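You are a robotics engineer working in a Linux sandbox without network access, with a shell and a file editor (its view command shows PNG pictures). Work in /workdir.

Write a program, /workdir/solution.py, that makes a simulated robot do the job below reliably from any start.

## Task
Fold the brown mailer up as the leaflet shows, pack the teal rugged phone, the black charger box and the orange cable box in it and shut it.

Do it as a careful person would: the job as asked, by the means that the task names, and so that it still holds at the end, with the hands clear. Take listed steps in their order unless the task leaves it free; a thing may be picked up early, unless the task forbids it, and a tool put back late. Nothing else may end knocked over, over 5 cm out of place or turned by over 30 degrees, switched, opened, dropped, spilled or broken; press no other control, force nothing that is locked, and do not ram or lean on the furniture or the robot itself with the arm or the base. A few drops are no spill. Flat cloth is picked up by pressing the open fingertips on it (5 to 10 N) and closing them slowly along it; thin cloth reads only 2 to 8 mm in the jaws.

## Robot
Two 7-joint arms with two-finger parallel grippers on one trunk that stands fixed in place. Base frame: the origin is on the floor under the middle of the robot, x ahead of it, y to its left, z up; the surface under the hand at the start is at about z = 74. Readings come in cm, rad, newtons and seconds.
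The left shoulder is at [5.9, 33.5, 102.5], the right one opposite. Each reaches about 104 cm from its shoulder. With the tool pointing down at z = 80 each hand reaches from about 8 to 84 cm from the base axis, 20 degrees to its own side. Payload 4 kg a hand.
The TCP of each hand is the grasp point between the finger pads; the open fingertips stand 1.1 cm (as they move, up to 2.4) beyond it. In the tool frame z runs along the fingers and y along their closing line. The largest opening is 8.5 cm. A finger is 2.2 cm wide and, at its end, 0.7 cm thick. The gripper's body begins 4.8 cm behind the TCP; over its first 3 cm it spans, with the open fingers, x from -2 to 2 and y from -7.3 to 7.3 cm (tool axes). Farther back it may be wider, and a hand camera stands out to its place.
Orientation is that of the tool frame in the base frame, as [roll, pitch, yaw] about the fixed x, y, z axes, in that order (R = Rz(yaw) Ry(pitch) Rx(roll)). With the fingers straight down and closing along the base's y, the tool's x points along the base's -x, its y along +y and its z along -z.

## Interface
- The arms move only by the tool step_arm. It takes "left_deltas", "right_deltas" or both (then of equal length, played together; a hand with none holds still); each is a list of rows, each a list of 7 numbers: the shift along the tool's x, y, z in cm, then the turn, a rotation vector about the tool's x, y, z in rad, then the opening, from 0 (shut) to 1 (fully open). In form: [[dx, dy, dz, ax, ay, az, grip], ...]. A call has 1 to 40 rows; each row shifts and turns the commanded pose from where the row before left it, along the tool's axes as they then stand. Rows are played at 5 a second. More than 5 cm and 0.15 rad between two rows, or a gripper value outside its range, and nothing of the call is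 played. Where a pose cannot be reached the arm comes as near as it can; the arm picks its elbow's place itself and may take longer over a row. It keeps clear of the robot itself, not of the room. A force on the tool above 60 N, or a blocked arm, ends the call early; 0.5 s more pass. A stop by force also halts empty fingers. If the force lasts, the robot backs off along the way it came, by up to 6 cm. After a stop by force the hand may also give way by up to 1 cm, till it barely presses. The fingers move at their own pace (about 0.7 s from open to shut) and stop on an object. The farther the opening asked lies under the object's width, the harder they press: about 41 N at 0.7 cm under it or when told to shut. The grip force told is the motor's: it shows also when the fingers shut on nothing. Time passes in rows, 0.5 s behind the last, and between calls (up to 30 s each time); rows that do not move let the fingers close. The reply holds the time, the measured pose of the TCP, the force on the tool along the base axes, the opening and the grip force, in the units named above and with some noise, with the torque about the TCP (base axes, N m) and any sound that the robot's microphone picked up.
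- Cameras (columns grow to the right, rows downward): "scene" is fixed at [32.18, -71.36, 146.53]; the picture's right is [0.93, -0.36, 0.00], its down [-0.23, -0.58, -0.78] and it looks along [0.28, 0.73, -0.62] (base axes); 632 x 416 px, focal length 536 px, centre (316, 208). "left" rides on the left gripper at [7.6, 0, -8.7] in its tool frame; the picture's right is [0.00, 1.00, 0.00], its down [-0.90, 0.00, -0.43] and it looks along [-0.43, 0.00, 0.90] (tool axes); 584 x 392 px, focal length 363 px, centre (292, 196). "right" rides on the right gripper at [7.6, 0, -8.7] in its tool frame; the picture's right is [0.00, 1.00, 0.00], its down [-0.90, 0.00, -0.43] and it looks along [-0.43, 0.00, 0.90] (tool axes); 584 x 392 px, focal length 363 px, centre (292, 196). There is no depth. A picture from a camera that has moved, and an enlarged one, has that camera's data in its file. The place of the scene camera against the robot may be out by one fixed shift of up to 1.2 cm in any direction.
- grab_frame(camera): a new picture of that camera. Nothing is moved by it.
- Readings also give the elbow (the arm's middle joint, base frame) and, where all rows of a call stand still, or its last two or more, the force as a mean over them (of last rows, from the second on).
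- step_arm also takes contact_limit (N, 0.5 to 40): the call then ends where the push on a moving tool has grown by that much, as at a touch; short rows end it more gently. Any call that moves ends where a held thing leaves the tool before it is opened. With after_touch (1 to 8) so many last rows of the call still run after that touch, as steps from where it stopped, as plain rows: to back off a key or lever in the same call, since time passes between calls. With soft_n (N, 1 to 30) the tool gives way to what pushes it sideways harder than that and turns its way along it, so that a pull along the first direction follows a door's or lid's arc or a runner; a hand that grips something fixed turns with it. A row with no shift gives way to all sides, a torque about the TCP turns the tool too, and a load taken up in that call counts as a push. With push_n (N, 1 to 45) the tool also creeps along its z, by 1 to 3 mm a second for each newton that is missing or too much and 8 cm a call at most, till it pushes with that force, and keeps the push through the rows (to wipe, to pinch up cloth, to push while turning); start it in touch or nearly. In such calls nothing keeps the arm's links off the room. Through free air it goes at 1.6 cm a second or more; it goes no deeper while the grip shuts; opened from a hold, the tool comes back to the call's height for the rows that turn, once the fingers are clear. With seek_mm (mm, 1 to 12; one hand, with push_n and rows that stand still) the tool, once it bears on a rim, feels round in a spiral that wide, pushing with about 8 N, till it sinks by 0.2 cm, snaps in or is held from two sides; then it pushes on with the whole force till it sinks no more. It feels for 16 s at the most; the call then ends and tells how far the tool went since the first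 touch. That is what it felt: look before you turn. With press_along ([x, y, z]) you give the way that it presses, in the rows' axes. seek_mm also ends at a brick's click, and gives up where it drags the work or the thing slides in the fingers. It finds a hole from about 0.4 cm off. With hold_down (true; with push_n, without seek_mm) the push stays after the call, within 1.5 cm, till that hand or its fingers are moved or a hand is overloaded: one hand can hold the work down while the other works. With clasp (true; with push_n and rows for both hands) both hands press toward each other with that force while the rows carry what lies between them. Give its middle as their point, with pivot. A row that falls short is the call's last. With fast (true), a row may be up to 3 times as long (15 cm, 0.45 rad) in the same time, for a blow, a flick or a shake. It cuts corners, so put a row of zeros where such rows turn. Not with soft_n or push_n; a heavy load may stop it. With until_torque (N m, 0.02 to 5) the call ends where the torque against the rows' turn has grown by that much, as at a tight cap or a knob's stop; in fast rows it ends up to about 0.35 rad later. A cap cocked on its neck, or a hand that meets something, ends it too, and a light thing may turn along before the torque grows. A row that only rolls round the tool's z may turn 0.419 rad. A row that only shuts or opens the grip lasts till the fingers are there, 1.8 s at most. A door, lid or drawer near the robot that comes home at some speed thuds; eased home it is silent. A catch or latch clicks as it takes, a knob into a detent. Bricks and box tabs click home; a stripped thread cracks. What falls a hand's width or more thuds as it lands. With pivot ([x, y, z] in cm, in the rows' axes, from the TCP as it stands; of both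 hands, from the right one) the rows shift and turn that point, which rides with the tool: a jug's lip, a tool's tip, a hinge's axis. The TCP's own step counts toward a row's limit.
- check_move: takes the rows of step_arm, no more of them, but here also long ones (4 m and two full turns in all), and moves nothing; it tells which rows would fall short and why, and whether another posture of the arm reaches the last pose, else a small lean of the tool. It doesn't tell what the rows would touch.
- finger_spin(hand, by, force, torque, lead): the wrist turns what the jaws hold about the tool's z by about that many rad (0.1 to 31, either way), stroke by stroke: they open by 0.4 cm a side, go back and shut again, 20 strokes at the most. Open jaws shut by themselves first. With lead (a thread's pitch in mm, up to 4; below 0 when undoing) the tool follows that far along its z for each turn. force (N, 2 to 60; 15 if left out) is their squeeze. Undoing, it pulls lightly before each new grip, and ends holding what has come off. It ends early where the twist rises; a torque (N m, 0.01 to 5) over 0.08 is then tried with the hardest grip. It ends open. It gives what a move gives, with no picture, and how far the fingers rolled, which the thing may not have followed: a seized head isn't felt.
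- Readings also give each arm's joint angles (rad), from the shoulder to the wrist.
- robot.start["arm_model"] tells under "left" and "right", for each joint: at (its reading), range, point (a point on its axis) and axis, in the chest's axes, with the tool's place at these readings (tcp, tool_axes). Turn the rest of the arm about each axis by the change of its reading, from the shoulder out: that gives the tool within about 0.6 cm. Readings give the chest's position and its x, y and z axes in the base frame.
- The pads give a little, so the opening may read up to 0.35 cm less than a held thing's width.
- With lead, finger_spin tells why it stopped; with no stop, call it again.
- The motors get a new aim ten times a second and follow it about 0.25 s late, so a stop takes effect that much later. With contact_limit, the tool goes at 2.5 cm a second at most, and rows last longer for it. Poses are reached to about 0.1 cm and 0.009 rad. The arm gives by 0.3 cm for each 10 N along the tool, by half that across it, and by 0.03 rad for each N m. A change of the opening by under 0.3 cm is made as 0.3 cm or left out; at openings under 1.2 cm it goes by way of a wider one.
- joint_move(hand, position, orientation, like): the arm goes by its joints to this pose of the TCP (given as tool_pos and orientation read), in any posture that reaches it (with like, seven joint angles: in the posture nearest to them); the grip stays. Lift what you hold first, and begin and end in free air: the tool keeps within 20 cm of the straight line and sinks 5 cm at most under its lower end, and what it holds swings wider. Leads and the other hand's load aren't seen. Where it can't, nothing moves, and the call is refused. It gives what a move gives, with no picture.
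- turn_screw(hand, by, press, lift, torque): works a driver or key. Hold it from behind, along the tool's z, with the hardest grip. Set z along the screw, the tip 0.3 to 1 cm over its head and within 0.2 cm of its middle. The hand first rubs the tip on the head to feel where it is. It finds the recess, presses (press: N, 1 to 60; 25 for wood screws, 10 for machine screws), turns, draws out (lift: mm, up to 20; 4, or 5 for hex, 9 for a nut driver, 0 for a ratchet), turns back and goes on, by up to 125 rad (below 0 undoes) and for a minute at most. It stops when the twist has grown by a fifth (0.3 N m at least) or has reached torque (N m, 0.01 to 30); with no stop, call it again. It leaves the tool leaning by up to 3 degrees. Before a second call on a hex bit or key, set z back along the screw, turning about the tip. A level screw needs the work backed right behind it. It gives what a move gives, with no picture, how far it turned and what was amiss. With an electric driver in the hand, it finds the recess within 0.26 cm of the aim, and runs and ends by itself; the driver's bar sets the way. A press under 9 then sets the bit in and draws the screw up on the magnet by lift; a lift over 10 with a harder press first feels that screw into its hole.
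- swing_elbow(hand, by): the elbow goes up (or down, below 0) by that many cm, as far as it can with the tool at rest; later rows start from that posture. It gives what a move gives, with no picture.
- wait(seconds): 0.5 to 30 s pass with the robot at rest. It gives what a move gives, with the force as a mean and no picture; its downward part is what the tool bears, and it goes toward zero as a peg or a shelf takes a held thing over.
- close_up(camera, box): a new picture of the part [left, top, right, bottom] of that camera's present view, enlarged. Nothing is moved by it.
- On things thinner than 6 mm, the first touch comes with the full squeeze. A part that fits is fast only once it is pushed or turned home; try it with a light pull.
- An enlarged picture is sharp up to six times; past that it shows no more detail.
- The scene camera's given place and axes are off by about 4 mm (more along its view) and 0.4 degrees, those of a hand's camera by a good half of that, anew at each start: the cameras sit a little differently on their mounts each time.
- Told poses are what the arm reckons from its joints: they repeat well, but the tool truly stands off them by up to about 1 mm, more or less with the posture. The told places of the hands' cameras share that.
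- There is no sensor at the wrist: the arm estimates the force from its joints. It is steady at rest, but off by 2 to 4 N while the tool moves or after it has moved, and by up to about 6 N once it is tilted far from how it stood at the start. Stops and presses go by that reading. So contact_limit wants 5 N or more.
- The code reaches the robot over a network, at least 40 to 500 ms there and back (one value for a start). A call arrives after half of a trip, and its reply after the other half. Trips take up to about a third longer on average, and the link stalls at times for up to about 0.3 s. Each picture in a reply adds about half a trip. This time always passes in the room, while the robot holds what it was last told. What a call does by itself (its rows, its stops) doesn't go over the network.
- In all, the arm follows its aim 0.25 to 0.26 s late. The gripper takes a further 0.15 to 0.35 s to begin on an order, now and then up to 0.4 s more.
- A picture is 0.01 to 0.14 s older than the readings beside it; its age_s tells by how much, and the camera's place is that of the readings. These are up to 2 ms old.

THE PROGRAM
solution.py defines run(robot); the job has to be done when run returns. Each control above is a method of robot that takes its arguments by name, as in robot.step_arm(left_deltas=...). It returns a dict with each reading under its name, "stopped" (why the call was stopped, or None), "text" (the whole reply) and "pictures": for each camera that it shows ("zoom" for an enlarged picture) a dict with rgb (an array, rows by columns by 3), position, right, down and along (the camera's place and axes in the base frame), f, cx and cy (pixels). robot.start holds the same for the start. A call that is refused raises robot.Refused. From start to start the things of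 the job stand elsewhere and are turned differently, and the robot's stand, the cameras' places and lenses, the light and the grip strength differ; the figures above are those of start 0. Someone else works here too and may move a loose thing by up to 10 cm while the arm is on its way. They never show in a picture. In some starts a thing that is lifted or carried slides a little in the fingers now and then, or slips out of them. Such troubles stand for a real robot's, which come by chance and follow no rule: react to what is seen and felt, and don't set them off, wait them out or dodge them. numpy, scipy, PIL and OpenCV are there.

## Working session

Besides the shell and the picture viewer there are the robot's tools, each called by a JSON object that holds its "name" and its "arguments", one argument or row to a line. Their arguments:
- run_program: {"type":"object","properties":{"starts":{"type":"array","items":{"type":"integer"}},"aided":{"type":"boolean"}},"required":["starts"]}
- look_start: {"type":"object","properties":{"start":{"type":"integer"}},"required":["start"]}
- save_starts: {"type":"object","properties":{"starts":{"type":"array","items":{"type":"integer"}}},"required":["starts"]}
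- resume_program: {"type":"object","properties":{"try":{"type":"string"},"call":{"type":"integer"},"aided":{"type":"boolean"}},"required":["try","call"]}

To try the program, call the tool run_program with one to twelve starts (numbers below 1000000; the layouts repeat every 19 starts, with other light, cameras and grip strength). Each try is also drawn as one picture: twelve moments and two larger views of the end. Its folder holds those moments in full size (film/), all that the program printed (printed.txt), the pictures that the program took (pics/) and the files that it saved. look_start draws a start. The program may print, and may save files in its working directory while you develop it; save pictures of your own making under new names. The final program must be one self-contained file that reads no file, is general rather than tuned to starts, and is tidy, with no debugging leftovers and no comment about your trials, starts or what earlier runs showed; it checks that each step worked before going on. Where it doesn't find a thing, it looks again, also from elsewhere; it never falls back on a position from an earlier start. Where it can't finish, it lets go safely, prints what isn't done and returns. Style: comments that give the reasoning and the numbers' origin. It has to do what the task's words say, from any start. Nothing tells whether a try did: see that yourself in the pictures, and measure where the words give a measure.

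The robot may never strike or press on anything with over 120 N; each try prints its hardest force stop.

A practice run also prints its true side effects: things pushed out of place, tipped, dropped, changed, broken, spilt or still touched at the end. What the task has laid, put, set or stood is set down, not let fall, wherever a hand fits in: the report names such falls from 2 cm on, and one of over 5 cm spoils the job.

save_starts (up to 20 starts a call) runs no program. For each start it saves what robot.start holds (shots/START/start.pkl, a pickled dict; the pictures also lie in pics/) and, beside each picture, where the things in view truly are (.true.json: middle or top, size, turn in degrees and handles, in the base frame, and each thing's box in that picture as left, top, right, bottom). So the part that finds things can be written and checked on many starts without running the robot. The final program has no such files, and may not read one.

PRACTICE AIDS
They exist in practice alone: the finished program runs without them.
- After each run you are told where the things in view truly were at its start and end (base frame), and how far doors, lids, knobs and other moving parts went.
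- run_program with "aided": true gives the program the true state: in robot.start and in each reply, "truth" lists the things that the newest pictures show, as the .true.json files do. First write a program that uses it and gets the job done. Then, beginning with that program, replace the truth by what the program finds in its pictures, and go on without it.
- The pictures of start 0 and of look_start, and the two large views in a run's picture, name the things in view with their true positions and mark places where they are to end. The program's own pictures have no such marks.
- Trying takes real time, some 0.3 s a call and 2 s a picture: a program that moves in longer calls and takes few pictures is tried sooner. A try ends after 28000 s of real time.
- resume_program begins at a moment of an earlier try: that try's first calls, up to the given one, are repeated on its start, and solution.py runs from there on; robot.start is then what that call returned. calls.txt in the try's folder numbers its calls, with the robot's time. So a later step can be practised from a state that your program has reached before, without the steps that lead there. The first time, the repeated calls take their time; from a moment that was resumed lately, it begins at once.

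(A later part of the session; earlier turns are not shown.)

```bash
cd /workdir && sed -n 1,330p src/d_job.py
```

```text
# ------------------------------------------------------------------------------- the work bench

MIDDLE = 5.0  # the flat blank fits a circle of 25 cm radius about this Y


def choices(name, *angles):
    return [{name: angle} for angle in angles]


class Bench:
    """What is known of the things on the table, and the skills that all steps share."""

    def __init__(self, robot):
        self.link = Link(robot)
        self.hands = {s: Hand(self.link, s) for s in NAME}
        self.errors = {camera: np.zeros(7) for camera in CAMERA_SPREAD}
        self.state = {'x': 48.0, 'y': 0.0, 'yaw': -90.0}  # the middle of the reach, until the mailer is found
        self.scene, self.views, self.edge, self.items = None, [], None, {}
        self.holder = None    # the side of the hand that presses the mailer down
        self.parked = set()   # the sides whose hands are at their watch posts

    @property
    def box(self):
        return Frame(self.state)

    @property
    def worker(self):
        """The free hand's side; of two, that whose shoulder is farther off, as a near wrist has no room."""
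        return -self.holder if self.holder else RIGHT if self.state['y'] > -1 else LEFT

    def angle(self, crease):
        return self.state.get(crease, 0.0)

    def use(self, side):
        """The hand of that side, about to leave its watch post."""
        self.parked.discard(side)
        return self.hands[side]

    # ---- looking

    def view(self, camera):
        return View(camera, self.link.call('grab_frame', camera=camera)['pictures'][camera],
                    self.link.read, self.errors[camera])

    def close_view(self, point, span=70):
        """A close-up of the scene camera, `span` cm wide round a point."""
        (u, v), depth = self.scene.project(point)
        width, height = self.scene.size
        zoom = min(1.0, span * self.scene.f / depth / width)
        w, h = width * zoom / 2, height * zoom / 2
        u, v = np.clip(u, w, width - w), np.clip(v, h, height - h)
        reply = self.link.call('close_up', camera='scene', box=[int(u - w), int(v - h), int(u + w), int(v + h)])
        return View('scene', reply['pictures']['zoom'], self.link.read, self.errors['scene'])

    def watch_pose(self, side, dx=0.0):
        """Beside the mailer and 26 cm up, looking in at it from where the arm is out of the other's way."""
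        p = vec(np.clip(self.state['x'], 40, 56) + dx, np.clip(self.state['y'], -10, 10) - 30 * side, TABLE + 26)
        return Pose(p, aim(vec(0, 0.53 * side, -1), -side * Y), 1.0)

    def park(self, side):
        if side not in self.parked:
            hand = self.hands[side]
            try:
                hand.jump(self.watch_pose(side))
            except Snag:
                hand.travel(self.watch_pose(side))
            if hand.pose.grip < 1:
                hand.grip(1.0, hold=0)
            self.parked.add(side)

    def look(self, *guesses):
        """Find the mailer anew. Each guess is a list of crease settings, of which the best is taken."""
        for dx in (0, 10, -8):
            for side in self.parked if dx else ():
                self.hands[side].travel(self.watch_pose(side, dx))
            self.views = [self.view(NAME[side]) for side in self.parked] + [self.close_view(self.box.origin + 4 * Z)]
            state, agreed = self.explain(self.state, guesses)
            if agreed < 0.75:
                # Someone may have moved it.
                found = [self.explain(start, guesses) for start in search_mailer(self.views, self.state)]
                state, agreed = max([(state, agreed), *found], key=lambda result: result[1])
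            if agreed > 0.45:
                self.state = state
                return
        raise GiveUp('the mailer is not to be seen as it should be')

    def explain(self, state, guesses):
        state = fit(self.views, MAILER, state, reaches=(3, 1.5))[0]
        for guess in guesses:
            state = best_match(self.views, MAILER, [{**state, **setting} for setting in guess])
        # A panel that stands up leans a little more or less with every touch; a flat one stays flat.
        loose = [name for name in ('front', 'back', 'flap', 'left wing', 'right wing') if state.get(name)]
        if state.get('left outer') == state.get('right outer') == 90:
            loose = ['lid'] + [name for name in loose if name not in ('front', 'back')]
        return fit(self.views, MAILER, state, loose)

    def survey(self):
        """Find the blank, the table's edge and the items, and learn how the cameras sit."""
        start = self.link.robot.start
        first = [View(camera, start['pictures'][camera], start, self.errors[camera]) for camera in self.errors]
        self.scene = first[0]
        for dx in (3, 13, -6):
            for side, hand in self.hands.items():
                hand.jump(self.watch_pose(side, dx))
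            views = [self.view(camera) for camera in self.errors]
            found = [fit(views, MAILER, state, reaches=(3, 1.5)) for state in search_mailer(views, {})]
            self.state, agreed = max(found, key=lambda result: result[1])
            # The first pictures, from other angles, help unless the blank was moved since.
            before = fit(first, MAILER, self.state, reaches=(3, 1.5))[0]
            still = np.hypot(before['x'] - self.state['x'], before['y'] - self.state['y']) < 1.2
            self.views = views + (first if still else [])
            self.state, agreed = fit(self.views, MAILER, self.state, reaches=(2.5, 1.5, 0.7, 0.35), calibrate=True)
            self.edge = find_table_edge(views, self.box.origin[0] + 5 * self.box.R[0, 1] - 8)
            if agreed > 0.6 and self.edge:
                break
        else:
            raise GiveUp('the flat mailer was not found')
        views += [self.side_view(side) for side in self.hands]
        for item in (PHONE, CHARGER, CABLE):
            self.items[item] = self.spot_item(views, item)
        for side in self.hands:
            self.park(side)

    def side_view(self, side, dx=0.0, dy=0.0):
        """A picture of the table beside the mailer from 40 cm above, with the fingers shut to hide little."""
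        hand = self.use(side)
        p = vec(self.edge[0] + 26 + dx, -(38 + dy) * side, TABLE + 32)
        hand.travel(Pose(p, aim(vec(0, -0.15 * side, -1), -side * Y), 0.0))
        return self.view(hand.name)

    def spot_item(self, views, item):
        """Where the item lies, or None. The phone's screen is not taken for the black box."""
        others = [Frame(found).origin for other, found in self.items.items() if found and other is PHONE is not item]
        found = [fit(views, item, {**start, 'yaw': start['yaw'] + k})
                 for start in search_item(views, item, self.edge[0]) for k in (0, 60, 120)
                 if all(np.linalg.norm(Frame(start).origin - other) > 4 for other in others)]
        state, agreed = max(found, key=lambda result: result[1])
        return state if agreed > 0.6 else None

    # ---- holding the mailer down

    def pin(self, side, x, y):
        """Hold the mailer down with one shut fingertip on its floor, and see where it lies then."""
        def in_place():
            return np.linalg.norm(self.box.local(self.hands[side].tip)[:2] - (x, y)) < 1.5

        if self.holder == side and in_place():
            return
        self.unpin()
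        hand = self.use(side)
        spot = self.box.tip(vec(x, y, 1.2), aim(vec(-0.38 * side, 0, -1), side * X))
        hand.travel(spot.drawn_back(14).shifted(self.box.R @ vec(10 * side, -2, 3)), spot.drawn_back(10))
        hand.move(spot)
        hand.lower(1.5)
        # 32 N gives about 35 N of friction above and below; lifting an edge takes 10.
        hand.press(32, hold_down=True)
        self.holder = side
        self.look()
        if not in_place():
            raise Snag('the mailer was not where the finger came down')

    def unpin(self):
        if self.holder:
            hand, self.holder = self.hands[self.holder], None
            hand.move(hand.pose.drawn_back(11), hand.pose.drawn_back(15).shifted(self.box.R @ vec(12 * hand.side, -2, 2)))
            self.park(hand.side)

    def clear_hands(self):
        """Open the fingers a little and take both hands straight back and away."""
        for side in sorted(self.hands, key=lambda s: s == self.holder):
            hand = self.hands[side]
            if side not in self.parked:
                try:
                    hand.sync()
                    hand.grip(min(1.0, hand.width / OPENING + 0.12))
                    hand.move(hand.pose.drawn_back(7), step=2)
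                    hand.move(hand.pose.shifted(max(0, TABLE + 22 - hand.tip[2]) * Z + self.box.R @ vec(8 * side, 0, 0)))
                    self.park(side)
                except Snag as snag:
                    print(f'While clearing the hands: {snag}')
        self.holder = None

    def step(self, name, action, check, tries=3):
        """Do the action until the check finds it done."""
        for _ in range(tries):
            try:
                action()
            except Snag as snag:
                print(f'{name}: {snag}')
                self.clear_hands()
            if check():
                return
        raise GiveUp(f'{name} did not work')

    # ---- laying the blank square

    def best_place(self, depth):
        """The square place `depth` cm from the table's edge, as central as the items leave room for."""
        edge, slope = self.edge
        swings = abs(wrap(slope - 90 - self.state['yaw'])) > 40

        def cost(state):
            crowding = 0.0
            for item, found in self.items.items():
                if found:
                    x, y, _ = (np.array([Frame(state).local(corner) for corner in item.solids(found)[0]])).T
                    # The side flaps and the finger that lifts them; the ears, the lid and its wings.
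                    gap = np.minimum(np.maximum(abs(x) - 25.5, abs(y) - 8), np.maximum(abs(x) - 16, abs(y - 8) - 21))
                    if swings:
                        gap = np.hypot(x, y - MIDDLE) - 25
                    crowding += max(0, 1.5 - gap.min())
            return abs(state['y']) + 5 * crowding

        return min(({'x': edge + depth - y * np.tan(np.radians(slope)), 'y': y, 'yaw': slope - 90}
                    for y in np.arange(-10, 10.1, 1.0)), key=cost)

    def slide_to(self, goal):
        """Slide the mailer under a fingertip of each hand: the pads grip twice as well as the table."""
        self.unpin()
        # The hands keep to their own sides through a turn of 75 degrees; more takes another stroke.
        angle = np.clip(wrap(goal['yaw'] - self.state['yaw']), -75, 75)
        start, end = (Frame(state).origin + MIDDLE * Frame(state).R[:, 1] for state in (self.state, goal))
        states = []
        for t in np.linspace(0, 1, int(min(36, abs(angle) / 3 + np.linalg.norm(end - start))) + 4):
            # A wide turn is made mostly at the goal, where there is room for it.
            yaw = self.state['yaw'] + angle * t ** (2 if abs(angle) > 40 else 1)
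            x, y, _ = start + (end - start) * ramp(t, 0, 0.5 if abs(angle) > 40 else 1) - MIDDLE * turn(Z, yaw)[:, 1]
            states.append({'x': x, 'y': y, 'yaw': yaw})
        rows = {}
        for side in self.hands:
            hand = self.use(side)
            spot = turn(Z, -90 - self.state['yaw'] - angle / 2) @ vec(8 * side, -1, 0)
            # Leaning and turned a little, the shut fingers touch with one corner only, and so can swivel.
            R = aim(vec(0, 0.18 * side, -1), vec(0.5, -side, 0))
            path = [Pose(Frame(state).origin + Frame(state).R @ spot - R[:, 2] * tip_reach(0), R, 0.0) for state in states]
            hand.travel(path[0].shifted(vec(-2, -12 * side, 16)), path[0].shifted(9 * Z))
            hand.move(path[0].shifted(1.4 * Z))
            hand.lower(1.5)
            # The arm gives 0.3 cm for 10 N, so this depth presses with some 12 N.
            height = (hand.pose.p - path[0].p)[2] - 0.4
            rows[side] = [pose.shifted(height * Z) for pose in path]
        self.link.call('step_arm', **self.hands[LEFT].rows(rows[LEFT]), **self.hands[RIGHT].rows(rows[RIGHT]))
        self.state.update(states[-1])
        for side, hand in self.hands.items():
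            hand.sync()
            hand.move(hand.pose.shifted(9 * Z), hand.pose.shifted(vec(-2, -12 * side, 16)))
        for side in self.hands:
            self.park(side)

    def square_up(self, depth, leeway):
        def there():
            return (abs(self.state['x'] - goal['x']) < leeway and abs(self.state['y'] - goal['y']) < 3
                    and abs(wrap(self.state['yaw'] - goal['yaw'])) < 6)

        def check():
            self.look()
            return there()

        goal = self.best_place(depth)
        if not there():
            self.step('laying the blank square', lambda: self.slide_to(goal), check, 5)


# -------------------------------------------------------------------------------------- the job

WALL_TOP = CARD + OUTER  # the height of a finished side wall
LID_HINGE = Crease((0, FLOOR_Y + 0.04, CARD / 2 + BACK), Y)  # its angles count from the level, like the back wall's


def ear_crease(side, wall_angle, radius=3.0):
    """A back ear's crease, `radius` cm up the back wall."""
    wall = Crease((EAR_X * side, FLOOR_Y, CARD / 2), Y)
    return Crease(wall.at(wall_angle, radius, 0), side * X, wall.normal(wall_angle)), wall.along(wall_angle)


class Job(Bench):
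    """The leaflet's steps. A crease keeps about 0.6 of a bend beyond 12 degrees, and 0.65 if the bend
    is held for some seconds; so each is bent to about 150 degrees to stay at a right angle."""

    def lift_edge(self, hand, crease, length, camera):
        """Raise a flat panel: a pad on the table presses 1 cm into its free edge and lifts it by friction.

        It falls back to 18 degrees, which lets a finger in under it. Returns the tool's axes."""
        R = aim(-Z - 0.12 * crease.flat, camera)

        def pad(angle, radius, height):
            return self.box.pad(crease.point * (1, 1, 0) + radius * crease.along(angle) + height * Z, R, 0.6, crease.flat)

        hand.travel(pad(0, length + 0.8, 9))
        hand.move(pad(0, length + 0.7, 0.6))
        hand.lower(1.2, limit=5, step=0.2)
        table = 0.6 + (hand.pose.p - pad(0, length, 0.6).p)[2]
        hand.move(pad(0, length - 1, table - 0.12), step=0.6)
        hand.move(*[pad(a, length - 1, table + 0.6 * np.sin(np.radians(a))) for a in (3, 6, 10, 15, 21, 28, 35, 42)])
        return R

    # ---- front and back walls

    def pin_flat_blank(self):
        """Returns the working hand."""
        # The finger that lifts the front wall needs table 14 cm before the floor's middle; any more
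        # margin would be taken from the room behind the lid.
        self.square_up(16, 1.5)
        side = self.worker
        self.pin(-side, -2 * side, 3)
        return self.use(side)

    def fold_front_wall(self):
        hand = self.pin_flat_blank()
        box, s = self.box, hand.side
        # The lift pushes nearly in line with the holder, so that the blank doesn't turn.
        R = self.lift_edge(hand, Crease((3 * s, -FLOOR_Y, CARD / 2), -Y), FRONT, -s * X)
        wall = Crease((7.5 * s, -FLOOR_Y, CARD / 2), -Y)

        def push(angle):
            # Leaning outward keeps this hand clear of the holder while the wall passes over the floor.
            leant = aim(vec(-s * (0.1 + 0.3 * ramp(angle, 40, 130)), 0.1, -1), -s * X)
            return box.pad(wall.at(angle, 5.8) + leant[:, 2] if angle <= 90 else wall.at(angle, 4.8), leant, 0.6, -Y)

        hand.move(box.pad(vec(3 * s, -12.8, 3.4), R, 0.6, -Y), box.pad(vec(7.5 * s, -12.8, 0.7), R, 0.6, -Y),
                  *map(push, (14, 22, 30, 42, 56, 72, 90, 105, 120, 132, 140, P['front'])), hold=P['front_s'])
        hand.move(*map(push, (135, 120, 100, 90)),
                  *[push(90).shifted(box.R @ vec(x * s, y, z)) for x, y, z in ((0, -1, 0), (1, -1, 4), (12, 9, 15))])
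        self.state['front'] = 85
        self.park(s)

    def front_wall_stands(self):
        self.look(choices('front', 85, 70, 55, 35, 18, 0))
```

```bash
cd /workdir && sed -n 330,800p src/d_job.py; cat src/x1.py; cat src/dbg.py
```

```text
        self.look(choices('front', 85, 70, 55, 35, 18, 0))
        return self.angle('front') > 70

    def fold_back_wall(self):
        """The back wall has no free edge, so it is turned by an ear, lid and all."""
        hand = self.pin_flat_blank()
        box, s, out = self.box, hand.side, hand.side * X
        flat = Crease((EAR_X * s, 8.6, CARD / 2), out)
        R = self.lift_edge(hand, flat, EAR, Y)

        def axes(wall_angle, ear_angle):
            ear, up = ear_crease(s, wall_angle)
            return aim(-ear.along(ear_angle) - 0.58 * up, up)

        def hold(wall_angle, ear_angle, grip=0.0, depth=2.8, radius=3.0):
            ear = ear_crease(s, wall_angle, radius)[0]
            return box.tip(ear.at(ear_angle, depth, 0), axes(wall_angle, ear_angle), grip)

        leant, ear = axes(0, 75), ear_crease(s, 0)[0]
        hand.move(box.pad(vec(15.6 * s, 8.6, 3), R, 0.5, out), box.pad(vec(15.3 * s, 8.3, 1), leant, 0.5, out),
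                  *[box.pad(flat.at(angle, 5) + leant[:, 2], leant, 0.5, out) for angle in (22, 30, 42, 56, 70)],
                  box.pad(ear.at(75, 3.8), leant, 0.3, out), box.pad(ear.at(75, 2.8), leant, 0.2, out))
        hand.move(hold(0, 75), hold=0.4)
        hand.pinch()
        self.unpin()
        # The ear is straightened on the way, which keeps the hand off the table and the lid.
        hand.move(*[hold(*angles) for angles in ((10, 70), (20, 62), (30, 54), (45, 42), (60, 30), (75, 18), (90, 8),
                                                 (105, -2), (120, -10), (135, -16), P['back'])], hold=P['back_s'])
        hand.move(hold(130, -14), hold(115, -6), hold(100, 0), hold(85, 5))
        hand.grip(0.4, hold=0.4)
        hand.move(hold(85, 5, 0.4, depth=8, radius=6), hold(85, 5, 0.4, depth=12, radius=12))
        self.state.update({'back': 85, f'{hand.name} back ear': 5})
        self.park(s)

    def back_wall_stands(self):
        self.look(choices('back', 85, 70, 55, 35, 18, 0))
        return self.angle('back') > 70

    # ---- ears and side walls

    def fold_ears(self, side):
        # With the lid up, the mailer can go to 47 cm from the robot, where the wrists have the most room.
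        if not self.holder:
            self.square_up(np.clip(48.5 - self.edge[0], 14, 26), 3)
        self.pin(-side, -3 * side, -1)
        hand, box = self.use(side), self.box
        # At the back the hand leans out from under the lid's wing.
        for f, name, fingers in ((1, 'back', vec(-0.65 * side, 0.35, -1)), (-1, 'front', vec(-0.15 * side, 0, -1))):
            R, ear = aim(fingers, side * X), Crease((EAR_X * side, FLOOR_Y * f, 3.4), side * X, -f * Y)

            def push(angle):
                # Past a right angle the wall gives way outward, by about 1.2 cm at the end.
                point = ear.at(angle, 4) + f * Y * max(0, angle - 100) / 50
                # The corner of the shut fingers touches, not their middle.
                return box.tip(point - R[:, :2] @ ((1.1, 0.75) * np.clip(4 * ear.normal(angle) @ R[:, :2], -1, 1)), R)

            hand.travel(box.tip(vec(19 * side, 6 * f, 9), R))
            hand.move(box.tip(vec(17 * side, 9.5 * f, 3.4), R), *map(push, (-35, *range(0, 141, 20), 152, 160)), hold=2)
            hand.move(*map(push, (145, 125, 112)), push(112).drawn_back(6))
            self.state[f'{NAME[side]} {name} ear'] = 90
        if side == LEFT:
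            self.erect_walls(hand)
        hand.move(box.tip(vec(22 * side, 0, 16), box.R.T @ hand.pose.R))
        self.park(side)

    def erect_walls(self, hand):
        """Creasing the ears leaves the front and back walls leaning out; push them upright."""
        box, s = self.box, hand.side
        front, back = aim(vec(-0.15 * s, 0, -1), s * X), aim(vec(-0.7 * s, -0.1, -1), s * X)
        way = [(front, 7, -11, 9), (front, 7, -10.5, 4.5), (front, 7, -6.6, 4.5), (front, 7, -9, 5), (front, 12, -9, 10),
               (back, 19, 0, 13), (back, 18, 15, 13), (back, 12, 15, 13), (back, 12, 8, 13), (back, 12, 5.5, 13),
               (back, 12, 8.5, 13), (back, 19, 8.5, 13)]
        hand.move(*[box.tip(vec(x * s, y, z), R) for R, x, y, z in way])

    def ears_are_in(self, side):
        ears = [f'{NAME[side]} {wall} ear' for wall in ('front', 'back')]
        self.look(choices('front', 85, 75, 65), choices('back', 85, 75, 65), *[choices(ear, 90, 0) for ear in ears])
        return all(self.angle(ear) > 60 for ear in ears)

    def fold_side_wall(self, side):
        self.pin(-side, -3.5 * side, -1)
        hand, box, out = self.use(side), self.box, side * X
        wall = Crease((FLOOR_X * side, 0, CARD / 2), out)
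        R = self.lift_edge(hand, wall.next(0, OUTER + TOP / 2), INNER + TOP / 2, -Y)

        def push(outer, inner, overlap=0.9):
            """A pad behind the flap's end, with its outer strip and the two others bent by these angles."""
            return box.pad(wall.next(outer, OUTER + TOP / 2).at(inner, INNER) + overlap * R[:, 2], R, 0.6, out)

        # First only stand the flap up, so that it stays in the air, and see that no ear is in its way.
        hand.move(box.pad(vec(23.6 * side, 0, 3), R, 0.6, out), box.pad(vec(23.6 * side, 0, 0.15), R, 0.6, out),
                  push(0, 10), push(0, 20), push(3, 32), push(12, 36), push(25, 36), push(40, 34), push(55, 30, 1.2),
                  push(70, 25, 1.5), push(86, 20, 1.5), push(70, 15, 1.5), push(55, 5, 1.5),
                  box.pad(vec(21 * side, 0, 9), R, 0.6, out), box.pad(vec(22 * side, 0, 13), R, 0.6, out))
        # Then the inner finger rolls its end over and down, while the outer one brings the wall upright.
        R = aim(vec(0, 0.08, -1), -Y)
        way = [(22, 13), (21.5, 7.5), (19, 7.5), (17, 9), (14, 10.5), (10.8, 11), (9.3, 10.7), (7.7, 9.8), (6.5, 8.4),
               (6, 6.9), (6.1, 5.5), (6.3, 4.2), (6.4, 3), (6.4, 1.8), (6.4, 0.7)]
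        hand.move(*[box.pad(vec(x * side, -0.3, z), R, 0.73, -out) for x, z in way])
        for grip in (0.5, 0.35, 0.25, 0.17, 0, 0.3):
            hand.move(box.tip(vec(9.5 * side, -0.3, 0.7), R, grip), hold=0.4)
        hand.move(box.tip(vec(9.5 * side, -0.3, 12), R, 0.3))
        # A push on the wall's top snaps its two tabs into the floor's slots.
        hand.move(box.tip(vec(9.45 * side, -0.5, 12), R), box.tip(vec(9.45 * side, -0.5, WALL_TOP + 1), R))
        hand.lower(1.6)
        for force in (12, 20, 30):
            if 'click' not in self.link.heard:
                hand.press(force)
        hand.move(box.tip(vec(9.45 * side, -0.5, 10), R), box.tip(vec(22 * side, -5, 16), R))
        self.state.update(self.side_wall(side, 90, 90, 90), front=89, back=89)
        self.park(side)

    @staticmethod
    def side_wall(side, *angles):
        return {f'{NAME[side]} {strip}': angle for strip, angle in zip(('outer', 'top', 'inner'), angles)}

    def side_wall_is_locked(self, side):
        self.look([self.side_wall(side, *angles) for angles in ((0, 0, 0), (0, 9, 9), (45, 10, 10), (50, 50, 50), (90, 90, 90))])
        return 'click' in self.link.heard and self.angle(f'{NAME[side]} outer') > 80

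    # ---- packing

    def find(self, item):
        """Look for the item with the hand on the side where it was last seen, then from elsewhere."""
        last = self.items.get(item)
        near = LEFT if last and last['y'] > self.state['y'] else RIGHT
        for side, dx, dy in ((near, 0, 0), (-near, 0, 0), (near, 12, -8), (near, -10, 8), (-near, 12, -8), (-near, -10, 8)):
            self.views = [self.side_view(side, dx, dy), self.view('scene')]
            self.items[item] = self.spot_item(self.views, item)
            if self.items[item]:
                self.park(-self.side_of(item))
                return
            self.park(side)
        raise GiveUp(f'the {item.name} was not found')

    def side_of(self, item):
        return LEFT if self.items[item]['y'] > self.state['y'] else RIGHT

    def pick(self, item):
        """Take the item across its width, at its middle. Returns the hand and how far up its fingertips hold it."""
        self.find(item)
        hand = self.use(self.side_of(item))
        height = max(item.height - 1.1, 0.8)
        narrow, wide = item.width / OPENING, min(1.0, (item.width + 2.5) / OPENING)

        def grasp(above, grip):
            place = Frame(self.items[item])
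            way = np.sign(place.R[:, 1] @ turn(Z, hand.away(place.origin)) @ X)
            return place.tip((height + above) * Z, aim(-Z, way * Y), narrow)._replace(grip=grip)

        hand.travel(grasp(13, wide))
        self.views = [self.view(hand.name)]
        self.items[item], agreed = fit(self.views, item, self.items[item], reaches=(2.5, 1.5, 0.7, 0.35))
        if agreed < 0.55:
            raise Snag(f'the {item.name} is no longer where it was')
        hand.travel(grasp(4, wide))
        if hand.move(grasp(0, wide), step=0.5, contact_limit=10):
            raise Snag(f'a finger came down on the {item.name}')
        hand.grip((item.width - 1) / OPENING, hold=0.8)
        if abs(hand.width - item.width) > 0.4:
            raise Snag(f'the {item.name} is not in the fingers')
        hand.load = item
        hand.move(hand.pose.shifted(8.5 * Z))
        return hand, height

    def pack(self, item, x, floor, across):
        """Lay the item at x on a surface `floor` cm high, lengthwise or across the box."""
        hand, height = self.pick(item)
        box, s = self.box, hand.side
        R = aim(-Z, -Y if across else s * X)

        def carry(x, y, z):
            return box.tip(vec(x, y, z + height), R, item.width / OPENING)._replace(grip=hand.pose.grip)

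        # It comes in from the front, since the lid's wings still stand out at the back.
        hand.travel(carry(23 * s, -5, 8.5), carry(x, -4, 8.5))
        hand.move(carry(x, -1.3, 7), carry(x, 0.2, 3.5), carry(x, 0.2, floor + 0.8))
        hand.lower(1.4, step=0.2)
        hand.load = None
        hand.move(hand.pose.shifted(0.1 * Z)._replace(grip=(item.width + 0.6) / OPENING), hold=0.8)
        hand.move(hand.pose.shifted(5 * Z), step=2)
        hand.move(*[hand.pose.shifted(box.R @ way) for way in (vec(0, -1.5, 3), vec(0, -5.5, 5), vec(22 * s, -5.5, 8))])
        self.park(s)
        (self.items[item],) = [{'x': p[0], 'y': p[1], 'z': floor, 'yaw': self.state['yaw'] + (0 if across else 90)}
                               for p in [box.origin + box.R @ vec(x, 0.2, 0)]]

    def is_packed(self, item):
        self.look()
        return True

    # ---- the lid

    def lid_grip(self, side, lid, flap, radius, grip):
        """The tool from above on the flap's middle, `radius` cm from its crease."""
        crease = LID_HINGE.next(lid, LID)
        # The deep grip needs the flap's room between the fingers; the shallow one leans to spare the wrist.
        R = aim(-crease.along(flap) - (0.3 if radius < 0 else 0.55) * side * X, side * X)
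        return self.box.tip(crease.at(flap, radius, 0) + 1.5 * side * X, R, grip)

    @property
    def lid_angle(self):
        return self.angle('back') + self.angle('lid')

    def take_lid(self, side, radius):
        hand = self.use(side)
        grasp = self.lid_grip(side, self.lid_angle, self.angle('flap'), radius, 0.7)
        above = grasp.drawn_back(9 - radius)
        hand.travel(above.shifted(self.box.R @ vec(10 * side, -2, 0)), above)
        hand.move(grasp)
        hand.pinch()
        return hand

    def leave_lid(self, hand):
        hand.grip(0.4, hold=0.4)
        hand.move(hand.pose.drawn_back(9), hand.pose.drawn_back(9).shifted(self.box.R @ vec(12 * hand.side, -2, 0)))
        self.park(hand.side)

    def fold_wing(self, side):
        """The other hand holds the lid by its flap: the packed box would slide at 1 N."""
        holder, hand, box, lid = self.take_lid(-side, -1), self.use(side), self.box, self.lid_angle
        wing = Crease(LID_HINGE.at(lid, 6.5, 0) + WING_X * side * X, side * X, LID_HINGE.normal(lid))
        R = aim(vec(-side, 0.1, -0.7), side * X)

        def push(angle):
            return box.tip(wing.at(angle, 4, CARD / 2 + 0.75 * abs(wing.normal(angle) @ R[:, 1])), R)

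        hand.travel(box.tip(wing.at(-25, 12) + 4 * Z, R))
        hand.move(*map(push, (-35, 0, 20, 40, 60, 80, 100, 120, 135, 148, P['wing'])), hold=4)
        hand.move(*map(push, (148, 135, 115, 95)), push(95).shifted(box.R @ vec(14 * side, 0, 7)))
        self.state[f'{NAME[side]} wing'] = 90
        self.park(side)
        self.leave_lid(holder)

    def wing_is_in(self, side):
        self.look(choices(f'{NAME[side]} wing', 0, 30, 55, 75, 90))
        return self.angle(f'{NAME[side]} wing') > 80

    def pin_wall(self):
        """Hold the packed box down by the top of a side wall, leaning out of the lid's way."""
        s = -self.worker
        hand, R = self.use(s), aim(vec(-0.55 * s, 0, -1), s * X)

        def corner(x, z):
            return self.box.tip(vec(x * s, -1, z) + 1.1 * R[:, 0], R)

        hand.travel(corner(18, 14))
        hand.move(corner(10, 9), corner(9.45, WALL_TOP + 0.8))
        if not hand.lower(1.5):
            raise Snag('the wall was not under the finger')
        hand.press(35, hold_down=True)
        self.holder = s

    def bend_flap(self):
        """Bend the flap to 75 degrees, of which it keeps 36. The lid leans back meanwhile, to keep it unbent."""
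        if not self.holder:
            self.pin_wall()
        s, lid = self.worker, self.lid_angle
        hand = self.take_lid(s, 2)
        hand.move(*[self.lid_grip(s, lid - flap / 6, flap, 2, 0) for flap in (15, 30, 45, 60, 75)], hold=0.6)
        hand.move(self.lid_grip(s, lid - 4, 55, 2, 0), self.lid_grip(s, lid - 1, 36, 2, 0))
        self.state['flap'] = 36
        self.leave_lid(hand)

    def flap_is_bent(self):
        self.look(choices('flap', 0, 18, 36, 50))
        return self.angle('flap') > 25

    def shut_lid(self):
        """One finger of the open hand bends the flap in while it brings the lid down; the other ends the job."""
        if not self.holder:
            self.pin_wall()
        s, box = self.worker, self.box
        hand, hinge, grip = self.use(s), Crease(LID_HINGE.point - 1.5 * s * X, Y), 0.85
        lid, flap = self.lid_angle, self.angle('flap')

        def axes(slope=0.0):
            return aim(vec(-0.2 * s, slope, -1), s * X)

        def on_flap(lid, flap):
            return hinge.next(lid, LID).at(flap, 3.6)

        def lead(angle):
            """Until the flap is level it is the finger's outer side that touches it."""
            bend = flap + (45 - flap) * (angle - lid) / (148 - lid)
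            return box.pad(on_flap(angle, bend) + 0.75 * ramp(angle + bend, 185, 165) * Y, axes(), grip, -Y)

        def straddle(lid, flap, gap=0.0):
            """The front pad on the flap and the rear fingertip `gap` cm over the lid."""
            front, span = on_flap(lid, flap), grip * OPENING + 0.7
            offset = front - hinge.at(lid, 0, CARD / 2 + gap)
            across = offset @ hinge.normal(lid)
            line = -across * hinge.normal(lid) - np.sqrt(span ** 2 - across ** 2) * hinge.along(lid)
            return box.pad(front, axes(line[2] / line[1]), grip, -Y)

        hand.travel(lead(lid).shifted(box.R @ vec(14 * s, 2, 6)), lead(lid).shifted(box.R @ vec(s, 2, 5)))
        hand.move(lead(lid).shifted(box.R @ vec(0, 1.5, 0)), *map(lead, np.linspace(lid + 7, 148, 8)), step=2.5)
        # At 32 degrees over the box the flap's edge swings in clear of the front wall.
        hand.move(*[box.pad(on_flap(148, bend), axes(), grip, -Y) for bend in (60, 75, 90, 100)],
                  straddle(149, 112, 0.2), straddle(155, 111), straddle(160, 108), step=0.7)
        R = box.R.T @ hand.pose.R
        rear = box.local(hand.pose.p) + R[:, 2] * tip_reach(grip) + R[:, 1] * np.sign(R[1, 1]) * grip * OPENING / 2
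        hand.move(box.pad(rear, R, 1.0, Y), hold=0.4)
        hand.move(*[box.pad(hinge.at(angle, radius), R, 1.0, Y) for angle, radius in ((165, 4.8), (172, 5.6), (177, 6.5), (180, 7))],
                  step=0.5)
        hand.move(hand.pose.shifted(Z), step=0.3)
        hand.move(hand.pose.shifted(4 * Z), step=1)
        # Press it home at its front edge, long enough for its crease to set.
        hand.move(box.tip(vec(0, -4, 12), axes()))
        hand.lower(7, limit=10, step=0.5)
        hand.press(15, seconds=7)
        self.lid_height = hand.tip[2] - TABLE
        hand.move(hand.pose.shifted(3 * Z), step=0.4)
        hand.move(hand.pose.shifted(box.R @ vec(16 * s, 0, 8)))
        self.state.update(lid=90, flap=90)
        self.park(s)
        self.unpin()

    def lid_is_shut(self):
        self.look(choices('lid', 0, 30, 50, 65, 80, 90))
        return self.angle('lid') > 85

    def fold_side(self, side):
        self.link.heard = ''
        self.step(f'folding the {NAME[side]} wall', lambda: self.fold_side_wall(side), lambda: self.side_wall_is_locked(side), 1)

    def stages(self):
        yield 'find the things', self.survey
        yield 'front wall', lambda: self.step('folding the front wall', self.fold_front_wall, self.front_wall_stands)
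        yield 'back wall', lambda: (self.step('folding the back wall', self.fold_back_wall, self.back_wall_stands))
        for s in (RIGHT, LEFT):
            yield 'ears', lambda: self.step('folding the ears', lambda: self.fold_ears(s), lambda: self.ears_are_in(s), 1)
        for s in (LEFT, RIGHT):
            yield 'side', lambda: self.fold_side(s)
        yield 'unpin', self.unpin
        for item, *place in ((PHONE, 0, CARD, False), (CHARGER, -3.2, CARD + PHONE.height, True), (CABLE, 3.2, CARD + PHONE.height, True)):
            yield 'pack', lambda: self.step(f'packing the {item.name}', lambda: self.pack(item, *place), lambda: self.is_packed(item))
        for s in (RIGHT, LEFT):
            yield 'wing', lambda: self.step('folding a wing', lambda: self.fold_wing(s), lambda: self.wing_is_in(s), 2)
        yield 'flap', lambda: self.step('bending the flap', self.bend_flap, self.flap_is_bent, 1)
        yield 'shut', lambda: self.step('shutting the lid', self.shut_lid, self.lid_is_shut, 1)


P = dict(front=156, front_s=7, back=(152, -28), back_s=7, wing=160)
def run(robot):
    job=Job(robot)
    for name,stage in job.stages():
        stage()
        if name==STOP: break
STOP='x'

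# ---- dev only
import pickle,os,time
np.set_printoptions(precision=2,suppress=True,linewidth=220)
import builtins,sys,traceback
LOG=open('log.txt','w',buffering=1)
def print(*a): builtins.print(*a,file=LOG)
TR={}; FRESH=set(); JOB=[]; NV=[0]
_call=Link.call
def call(self,control,**k):
    r=_call(self,control,**k); self.n=getattr(self,'n',0)+1
    if 'truth' in r:
        FRESH.clear()
        for t in r['truth']: TR[t['name']]=t; FRESH.add(t['name']); t['n']=self.n
    if control in('step_arm','joint_move'):
        f=sys._getframe(1); w=[]
        while f:
            if f.f_code.co_name not in('play','move','travel','call','<lambda>','step','run') and 'solution' in f.f_code.co_filename: w.append(f.f_code.co_name)
            f=f.f_back
        B=JOB[0].box; o=''
        for h in JOB[0].hands.values():
            if h.name+'_deltas' in k or k.get('hand')==h.name or JOB[0].holder==h.side: o+=f" {h.name[0].upper()}{B.local(h.tip).round(1)} F{(B.R.T@vec(*r[h.name+'_ft_force'])).round(0)} w{h.width:.2f}"
        print(f"   . {self.n} t{r['t']:.0f} {'<'.join(w[:2])}{o}",(r['stopped'] or '')[:12])
    notes=[l[:130] for l in r.get('text','').split('\n') if any(w in l for w in('reach','leant','stopped')) and 'as much as' not in l and 'hardest' not in l]
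    if notes: print('   NOTE',self.n,notes)
    if r.get('heard'): print('   heard',self.n,r['heard'])
    return r
Link.call=call
TN={'front':'front wall','back':'back wall','lid':'lid','flap':'tuck flap'}
for _s in('left','right'): TN.update({f'{_s} outer':f'{_s} outer wall',f'{_s} top':f'{_s} wall top',f'{_s} inner':f'{_s} inner wall',f'{_s} front ear':f'{_s} front ear',f'{_s} back ear':f'{_s} back ear',f'{_s} wing':f'{_s} lid wing'})
_vi=View.__init__
def vi(self,camera,picture,read,error):
    _vi(self,camera,picture,read,error); self.raw=(camera,picture,{k:v for k,v in read.items() if k not in('pictures','truth')})
View.__init__=vi
def short(n): return ''.join(w[0] for w in n.split()) if ' ' in n else n
def report(job,tag,extra=''):
    s=job.state; n=job.link.n; m=TR.get('brown mailer'); o=f"#{n} t{job.link.read['t']:.0f} {tag} ({s['x']:.1f} {s['y']:.1f} {s['yaw']:.0f})"
    if m and n-m['n']<6: o+=f" err {s['x']-m['centre'][0]:.1f} {s['y']-m['centre'][1]:.1f} {wrap(s['yaw']-m['yaw']):.0f}"
    last=job.__dict__.setdefault('_last',{})
    for k,v in TN.items():
        t=TR.get('brown mailer '+v); t=t['now'] if t and n-t['n']<6 else None; e=s.get(k,0); le,lt=last.get(k,(0,0))
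        if abs(e-le)>3 or (t is not None and abs(t-lt)>2):
            o+=f" {short(k)}={e:.0f}"+('' if t is None else f"/{t:.0f}"); last[k]=(e,lt if t is None else t)
    print(o,extra)
def dump(job,tag,views,**k):
    NV[0]+=1
    pickle.dump(dict(tag=tag,views=[v.raw for v in views],errors=job.errors,state=dict(job.state),edge=job.edge,truth=dict(TR),n=job.link.n,**k),open(f'look{NV[0]:02d}.pkl','wb'))
_ex=Bench.explain; AG=[0]
def ex(*a,**k):
    r=_ex(*a,**k); AG[0]=max(AG[0],r[1]); return r
Bench.explain=ex
_look=Bench.look
def look(self,*g):
    before=dict(self.state); AG[0]=0
    try: _look(self,*g)
    finally: dump(self,'look',self.views,before=before,guesses=g); report(self,'look',f'q{AG[0]:.2f}')
Bench.look=look
_spot=Bench.spot_item
def spot(self,views,item):
    r=_spot(self,views,item); t=TR.get(item.name); dump(self,'item',views,item=item.name)
    print('  ',item.name[:6],r and np.round([r['x'],r['y'],r['yaw']],1),r and t and np.round([r['x']-t['centre'][0],r['y']-t['centre'][1],wrap(2*(r['yaw']-t['yaw']))/2],1)); return r
Bench.spot_item=spot
_survey=Bench.survey
def survey(self):
    try: _survey(self)
    finally: dump(self,'survey',self.views); report(self,'survey',self.edge and np.round(self.edge,1))
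Bench.survey=survey

_mv=Hand.move
def mv(self,*a,**k):
    r=_mv(self,*a,**k)
    if k.get('hold',0)>=2 and 'truth' in self.link.robot.start:
        JOB[0].close_view(JOB[0].box.origin+4*Z,40); print('   HOLD',*[f"{short(k)}={TR['brown mailer '+v]['now']:.0f}" for k,v in TN.items() if 'brown mailer '+v in FRESH and abs(TR['brown mailer '+v]['now'])>2])
    return r
Hand.move=mv
_run=run
def run(robot):
    try: _run(robot)
    except Exception: print(traceback.format_exc()[-700:]); builtins.print('FAILED',repr(sys.exc_info()[1]))
_ji=Job.__init__
def ji(self,robot): JOB.append(self); _ji(self,robot)
Job.__init__=ji
```

```bash
cd /workdir; ls runs | tail; sed -n 1,400p runs/037_start16/log.txt | awk '/ 17[0-9] t| 18[0-9] t| 19[0-9] t| 20[0-9] t|^#1[789]|^#20|teal|black|orange|slip/' | cut -c1-200
```

```text
035_start0
035_start12
035_start6
036_start0
036_start12
036_start16
036_start6
037_start12
037_start16
037_start6
   teal r [55.9 34.3 73.8] [-0.3 -0.1  0.8]
   black  [ 65.5 -17.   96.9] [-0.2 -0.1  0.9]
   orange [ 37.7 -25.9  -1.2] [-0.1  0.  -0.2]
   . 170 t430 mv<fold_side_wall L[-3.3 -0.8  0.6] F[-3. -7. 32.] w0.00 R[ 9.  -0.3  0.8] F[-10.   1.  -0.] w2.23 
   . 171 t432 mv<fold_side_wall L[-3.3 -0.8  0.6] F[-3. -7. 32.] w0.00 R[ 9.3 -0.3  0.8] F[-4.  0.  2.] w1.67 
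   . 172 t434 mv<fold_side_wall L[-3.3 -0.8  0.6] F[-3. -6. 31.] w0.00 R[ 9.7 -0.3  0.8] F[ 2. -1.  2.] w0.92 
   . 173 t436 mv<fold_side_wall L[-3.3 -0.8  0.6] F[-3. -7. 32.] w0.00 R[ 9.5 -0.3  0.6] F[-1.  0.  0.] w2.52 
   . 174 t439 mv<fold_side_wall L[-3.3 -0.8  0.6] F[-3. -7. 32.] w0.00 R[ 9.5 -0.2 11.9] F[-2.  2.  1.] w2.52 
   . 175 t441 mv<fold_side_wall L[-3.3 -0.8  0.6] F[-3. -6. 31.] w0.00 R[ 9.5 -0.4  7.4] F[ 1.  1. -1.] w0.00 
   . 176 t443 mv<lower L[-3.3 -0.8  0.6] F[-3. -6. 31.] w0.00 R[ 9.5 -0.4  6.7] F[-1. -0.  2.] w0.00 stopped in r
   . 177 t445 mv<fold_side_wall L[-3.3 -0.8  0.6] F[-3. -6. 32.] w0.00 R[22.1 -5.  16.1] F[-1.  0.  0.] w0.00 
   . 178 t455 jump<park L[-3.3 -0.8  0.6] F[-3. -6. 31.] w0.00 R[28.9 -0.4 23.8] F[0. 1. 2.] w0.00 
   . 179 t457 mv<grip L[-3.3 -0.8  0.6] F[-2. -6. 31.] w0.00 R[29.4 -0.5 25. ] F[-2.  0. -2.] w8.51 
#181 t457 look (48.4 5.3 -89) err -0.2 0.1 -0 front=89/89 ro=90/90 rt=90/80 ri=90/99 rfe=90/90 q0.91
   . 182 t461 mv<unpin L[-20.9  -3.2  15.2] F[-2. -3.  1.] w0.00 
   . 183 t464 jump<park L[-28.9   0.4  23.8] F[-1. -3.  0.] w0.00 
   . 184 t466 mv<grip L[-29.5   0.4  25. ] F[-1. -3.  0.] w8.51 
   . 185 t469 mv<side_view L[-33.1   3.4  29.6] F[2. 0. 0.] w0.00 
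   teal r [55.9 34.2 73.5] [-0.3 -0.2  0.5]
   . 188 t476 mv<pick L[-28.9   7.8  14.5] F[0. 0. 2.] w8.28 
   . 190 t478 mv<pick L[-28.9   8.    5.6] F[1. 1. 1.] w8.28 
   . 191 t481 mv<pick L[-29.    8.1   1.5] F[1. 0. 1.] w8.28 
   . 192 t483 mv<grip L[-29.    8.1   0.8] F[-0.  1.  2.] w5.80 
   . 193 t484 mv<pick L[-29.    8.    9.3] F[ 0. -1. -1.] w5.80 
   . 194 t488 mv<pack L[-24.3  -2.4   9. ] F[-1.  0. -0.] w4.81 stopped in r
packing the teal rugged phone: the teal rugged phone slipped out
   . 195 t490 mv<grip L[-24.3  -2.4   9.2] F[-2.  0. -0.] w5.89 
   . 196 t492 mv<clear_hands L[-24.3  -2.5  16.2] F[-1. -0.  1.] w5.89 
   . 197 t494 mv<clear_hands L[-32.3  -2.4  22. ] F[ 1. -1.  0.] w5.89 
   . 198 t496 jump<park L[-29.    0.4  24.3] F[-2. -3.  0.] w5.89 
   . 199 t498 mv<grip L[-29.4   0.4  25. ] F[-2. -3.  0.] w8.48 
#202 t498 look (48.4 5.2 -89) err -0.1 -0.0 -0 q0.92
   . 203 t504 mv<side_view R[43.6  2.4 29.6] F[-1.  1.  0.] w0.00 
   black  [ 46.1  32.6 125.3] [-19.6  49.5  29.3]
   . 206 t508 jump<park R[28.8 -0.4 23.9] F[ 0.  3. -0.] w0.00 
   . 207 t510 mv<grip R[29.5 -0.4 25. ] F[ 0.  3. -0.] w8.51 
   . 208 t515 mv<pick L[-27.6  -2.   15. ] F[ 2. -0. -0.] w6.68 
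packing the black charger box: the black charger box is not in the fingers
   orange [ 37.6 -25.8  -1.1] [-0.2  0.1 -0.1]
```

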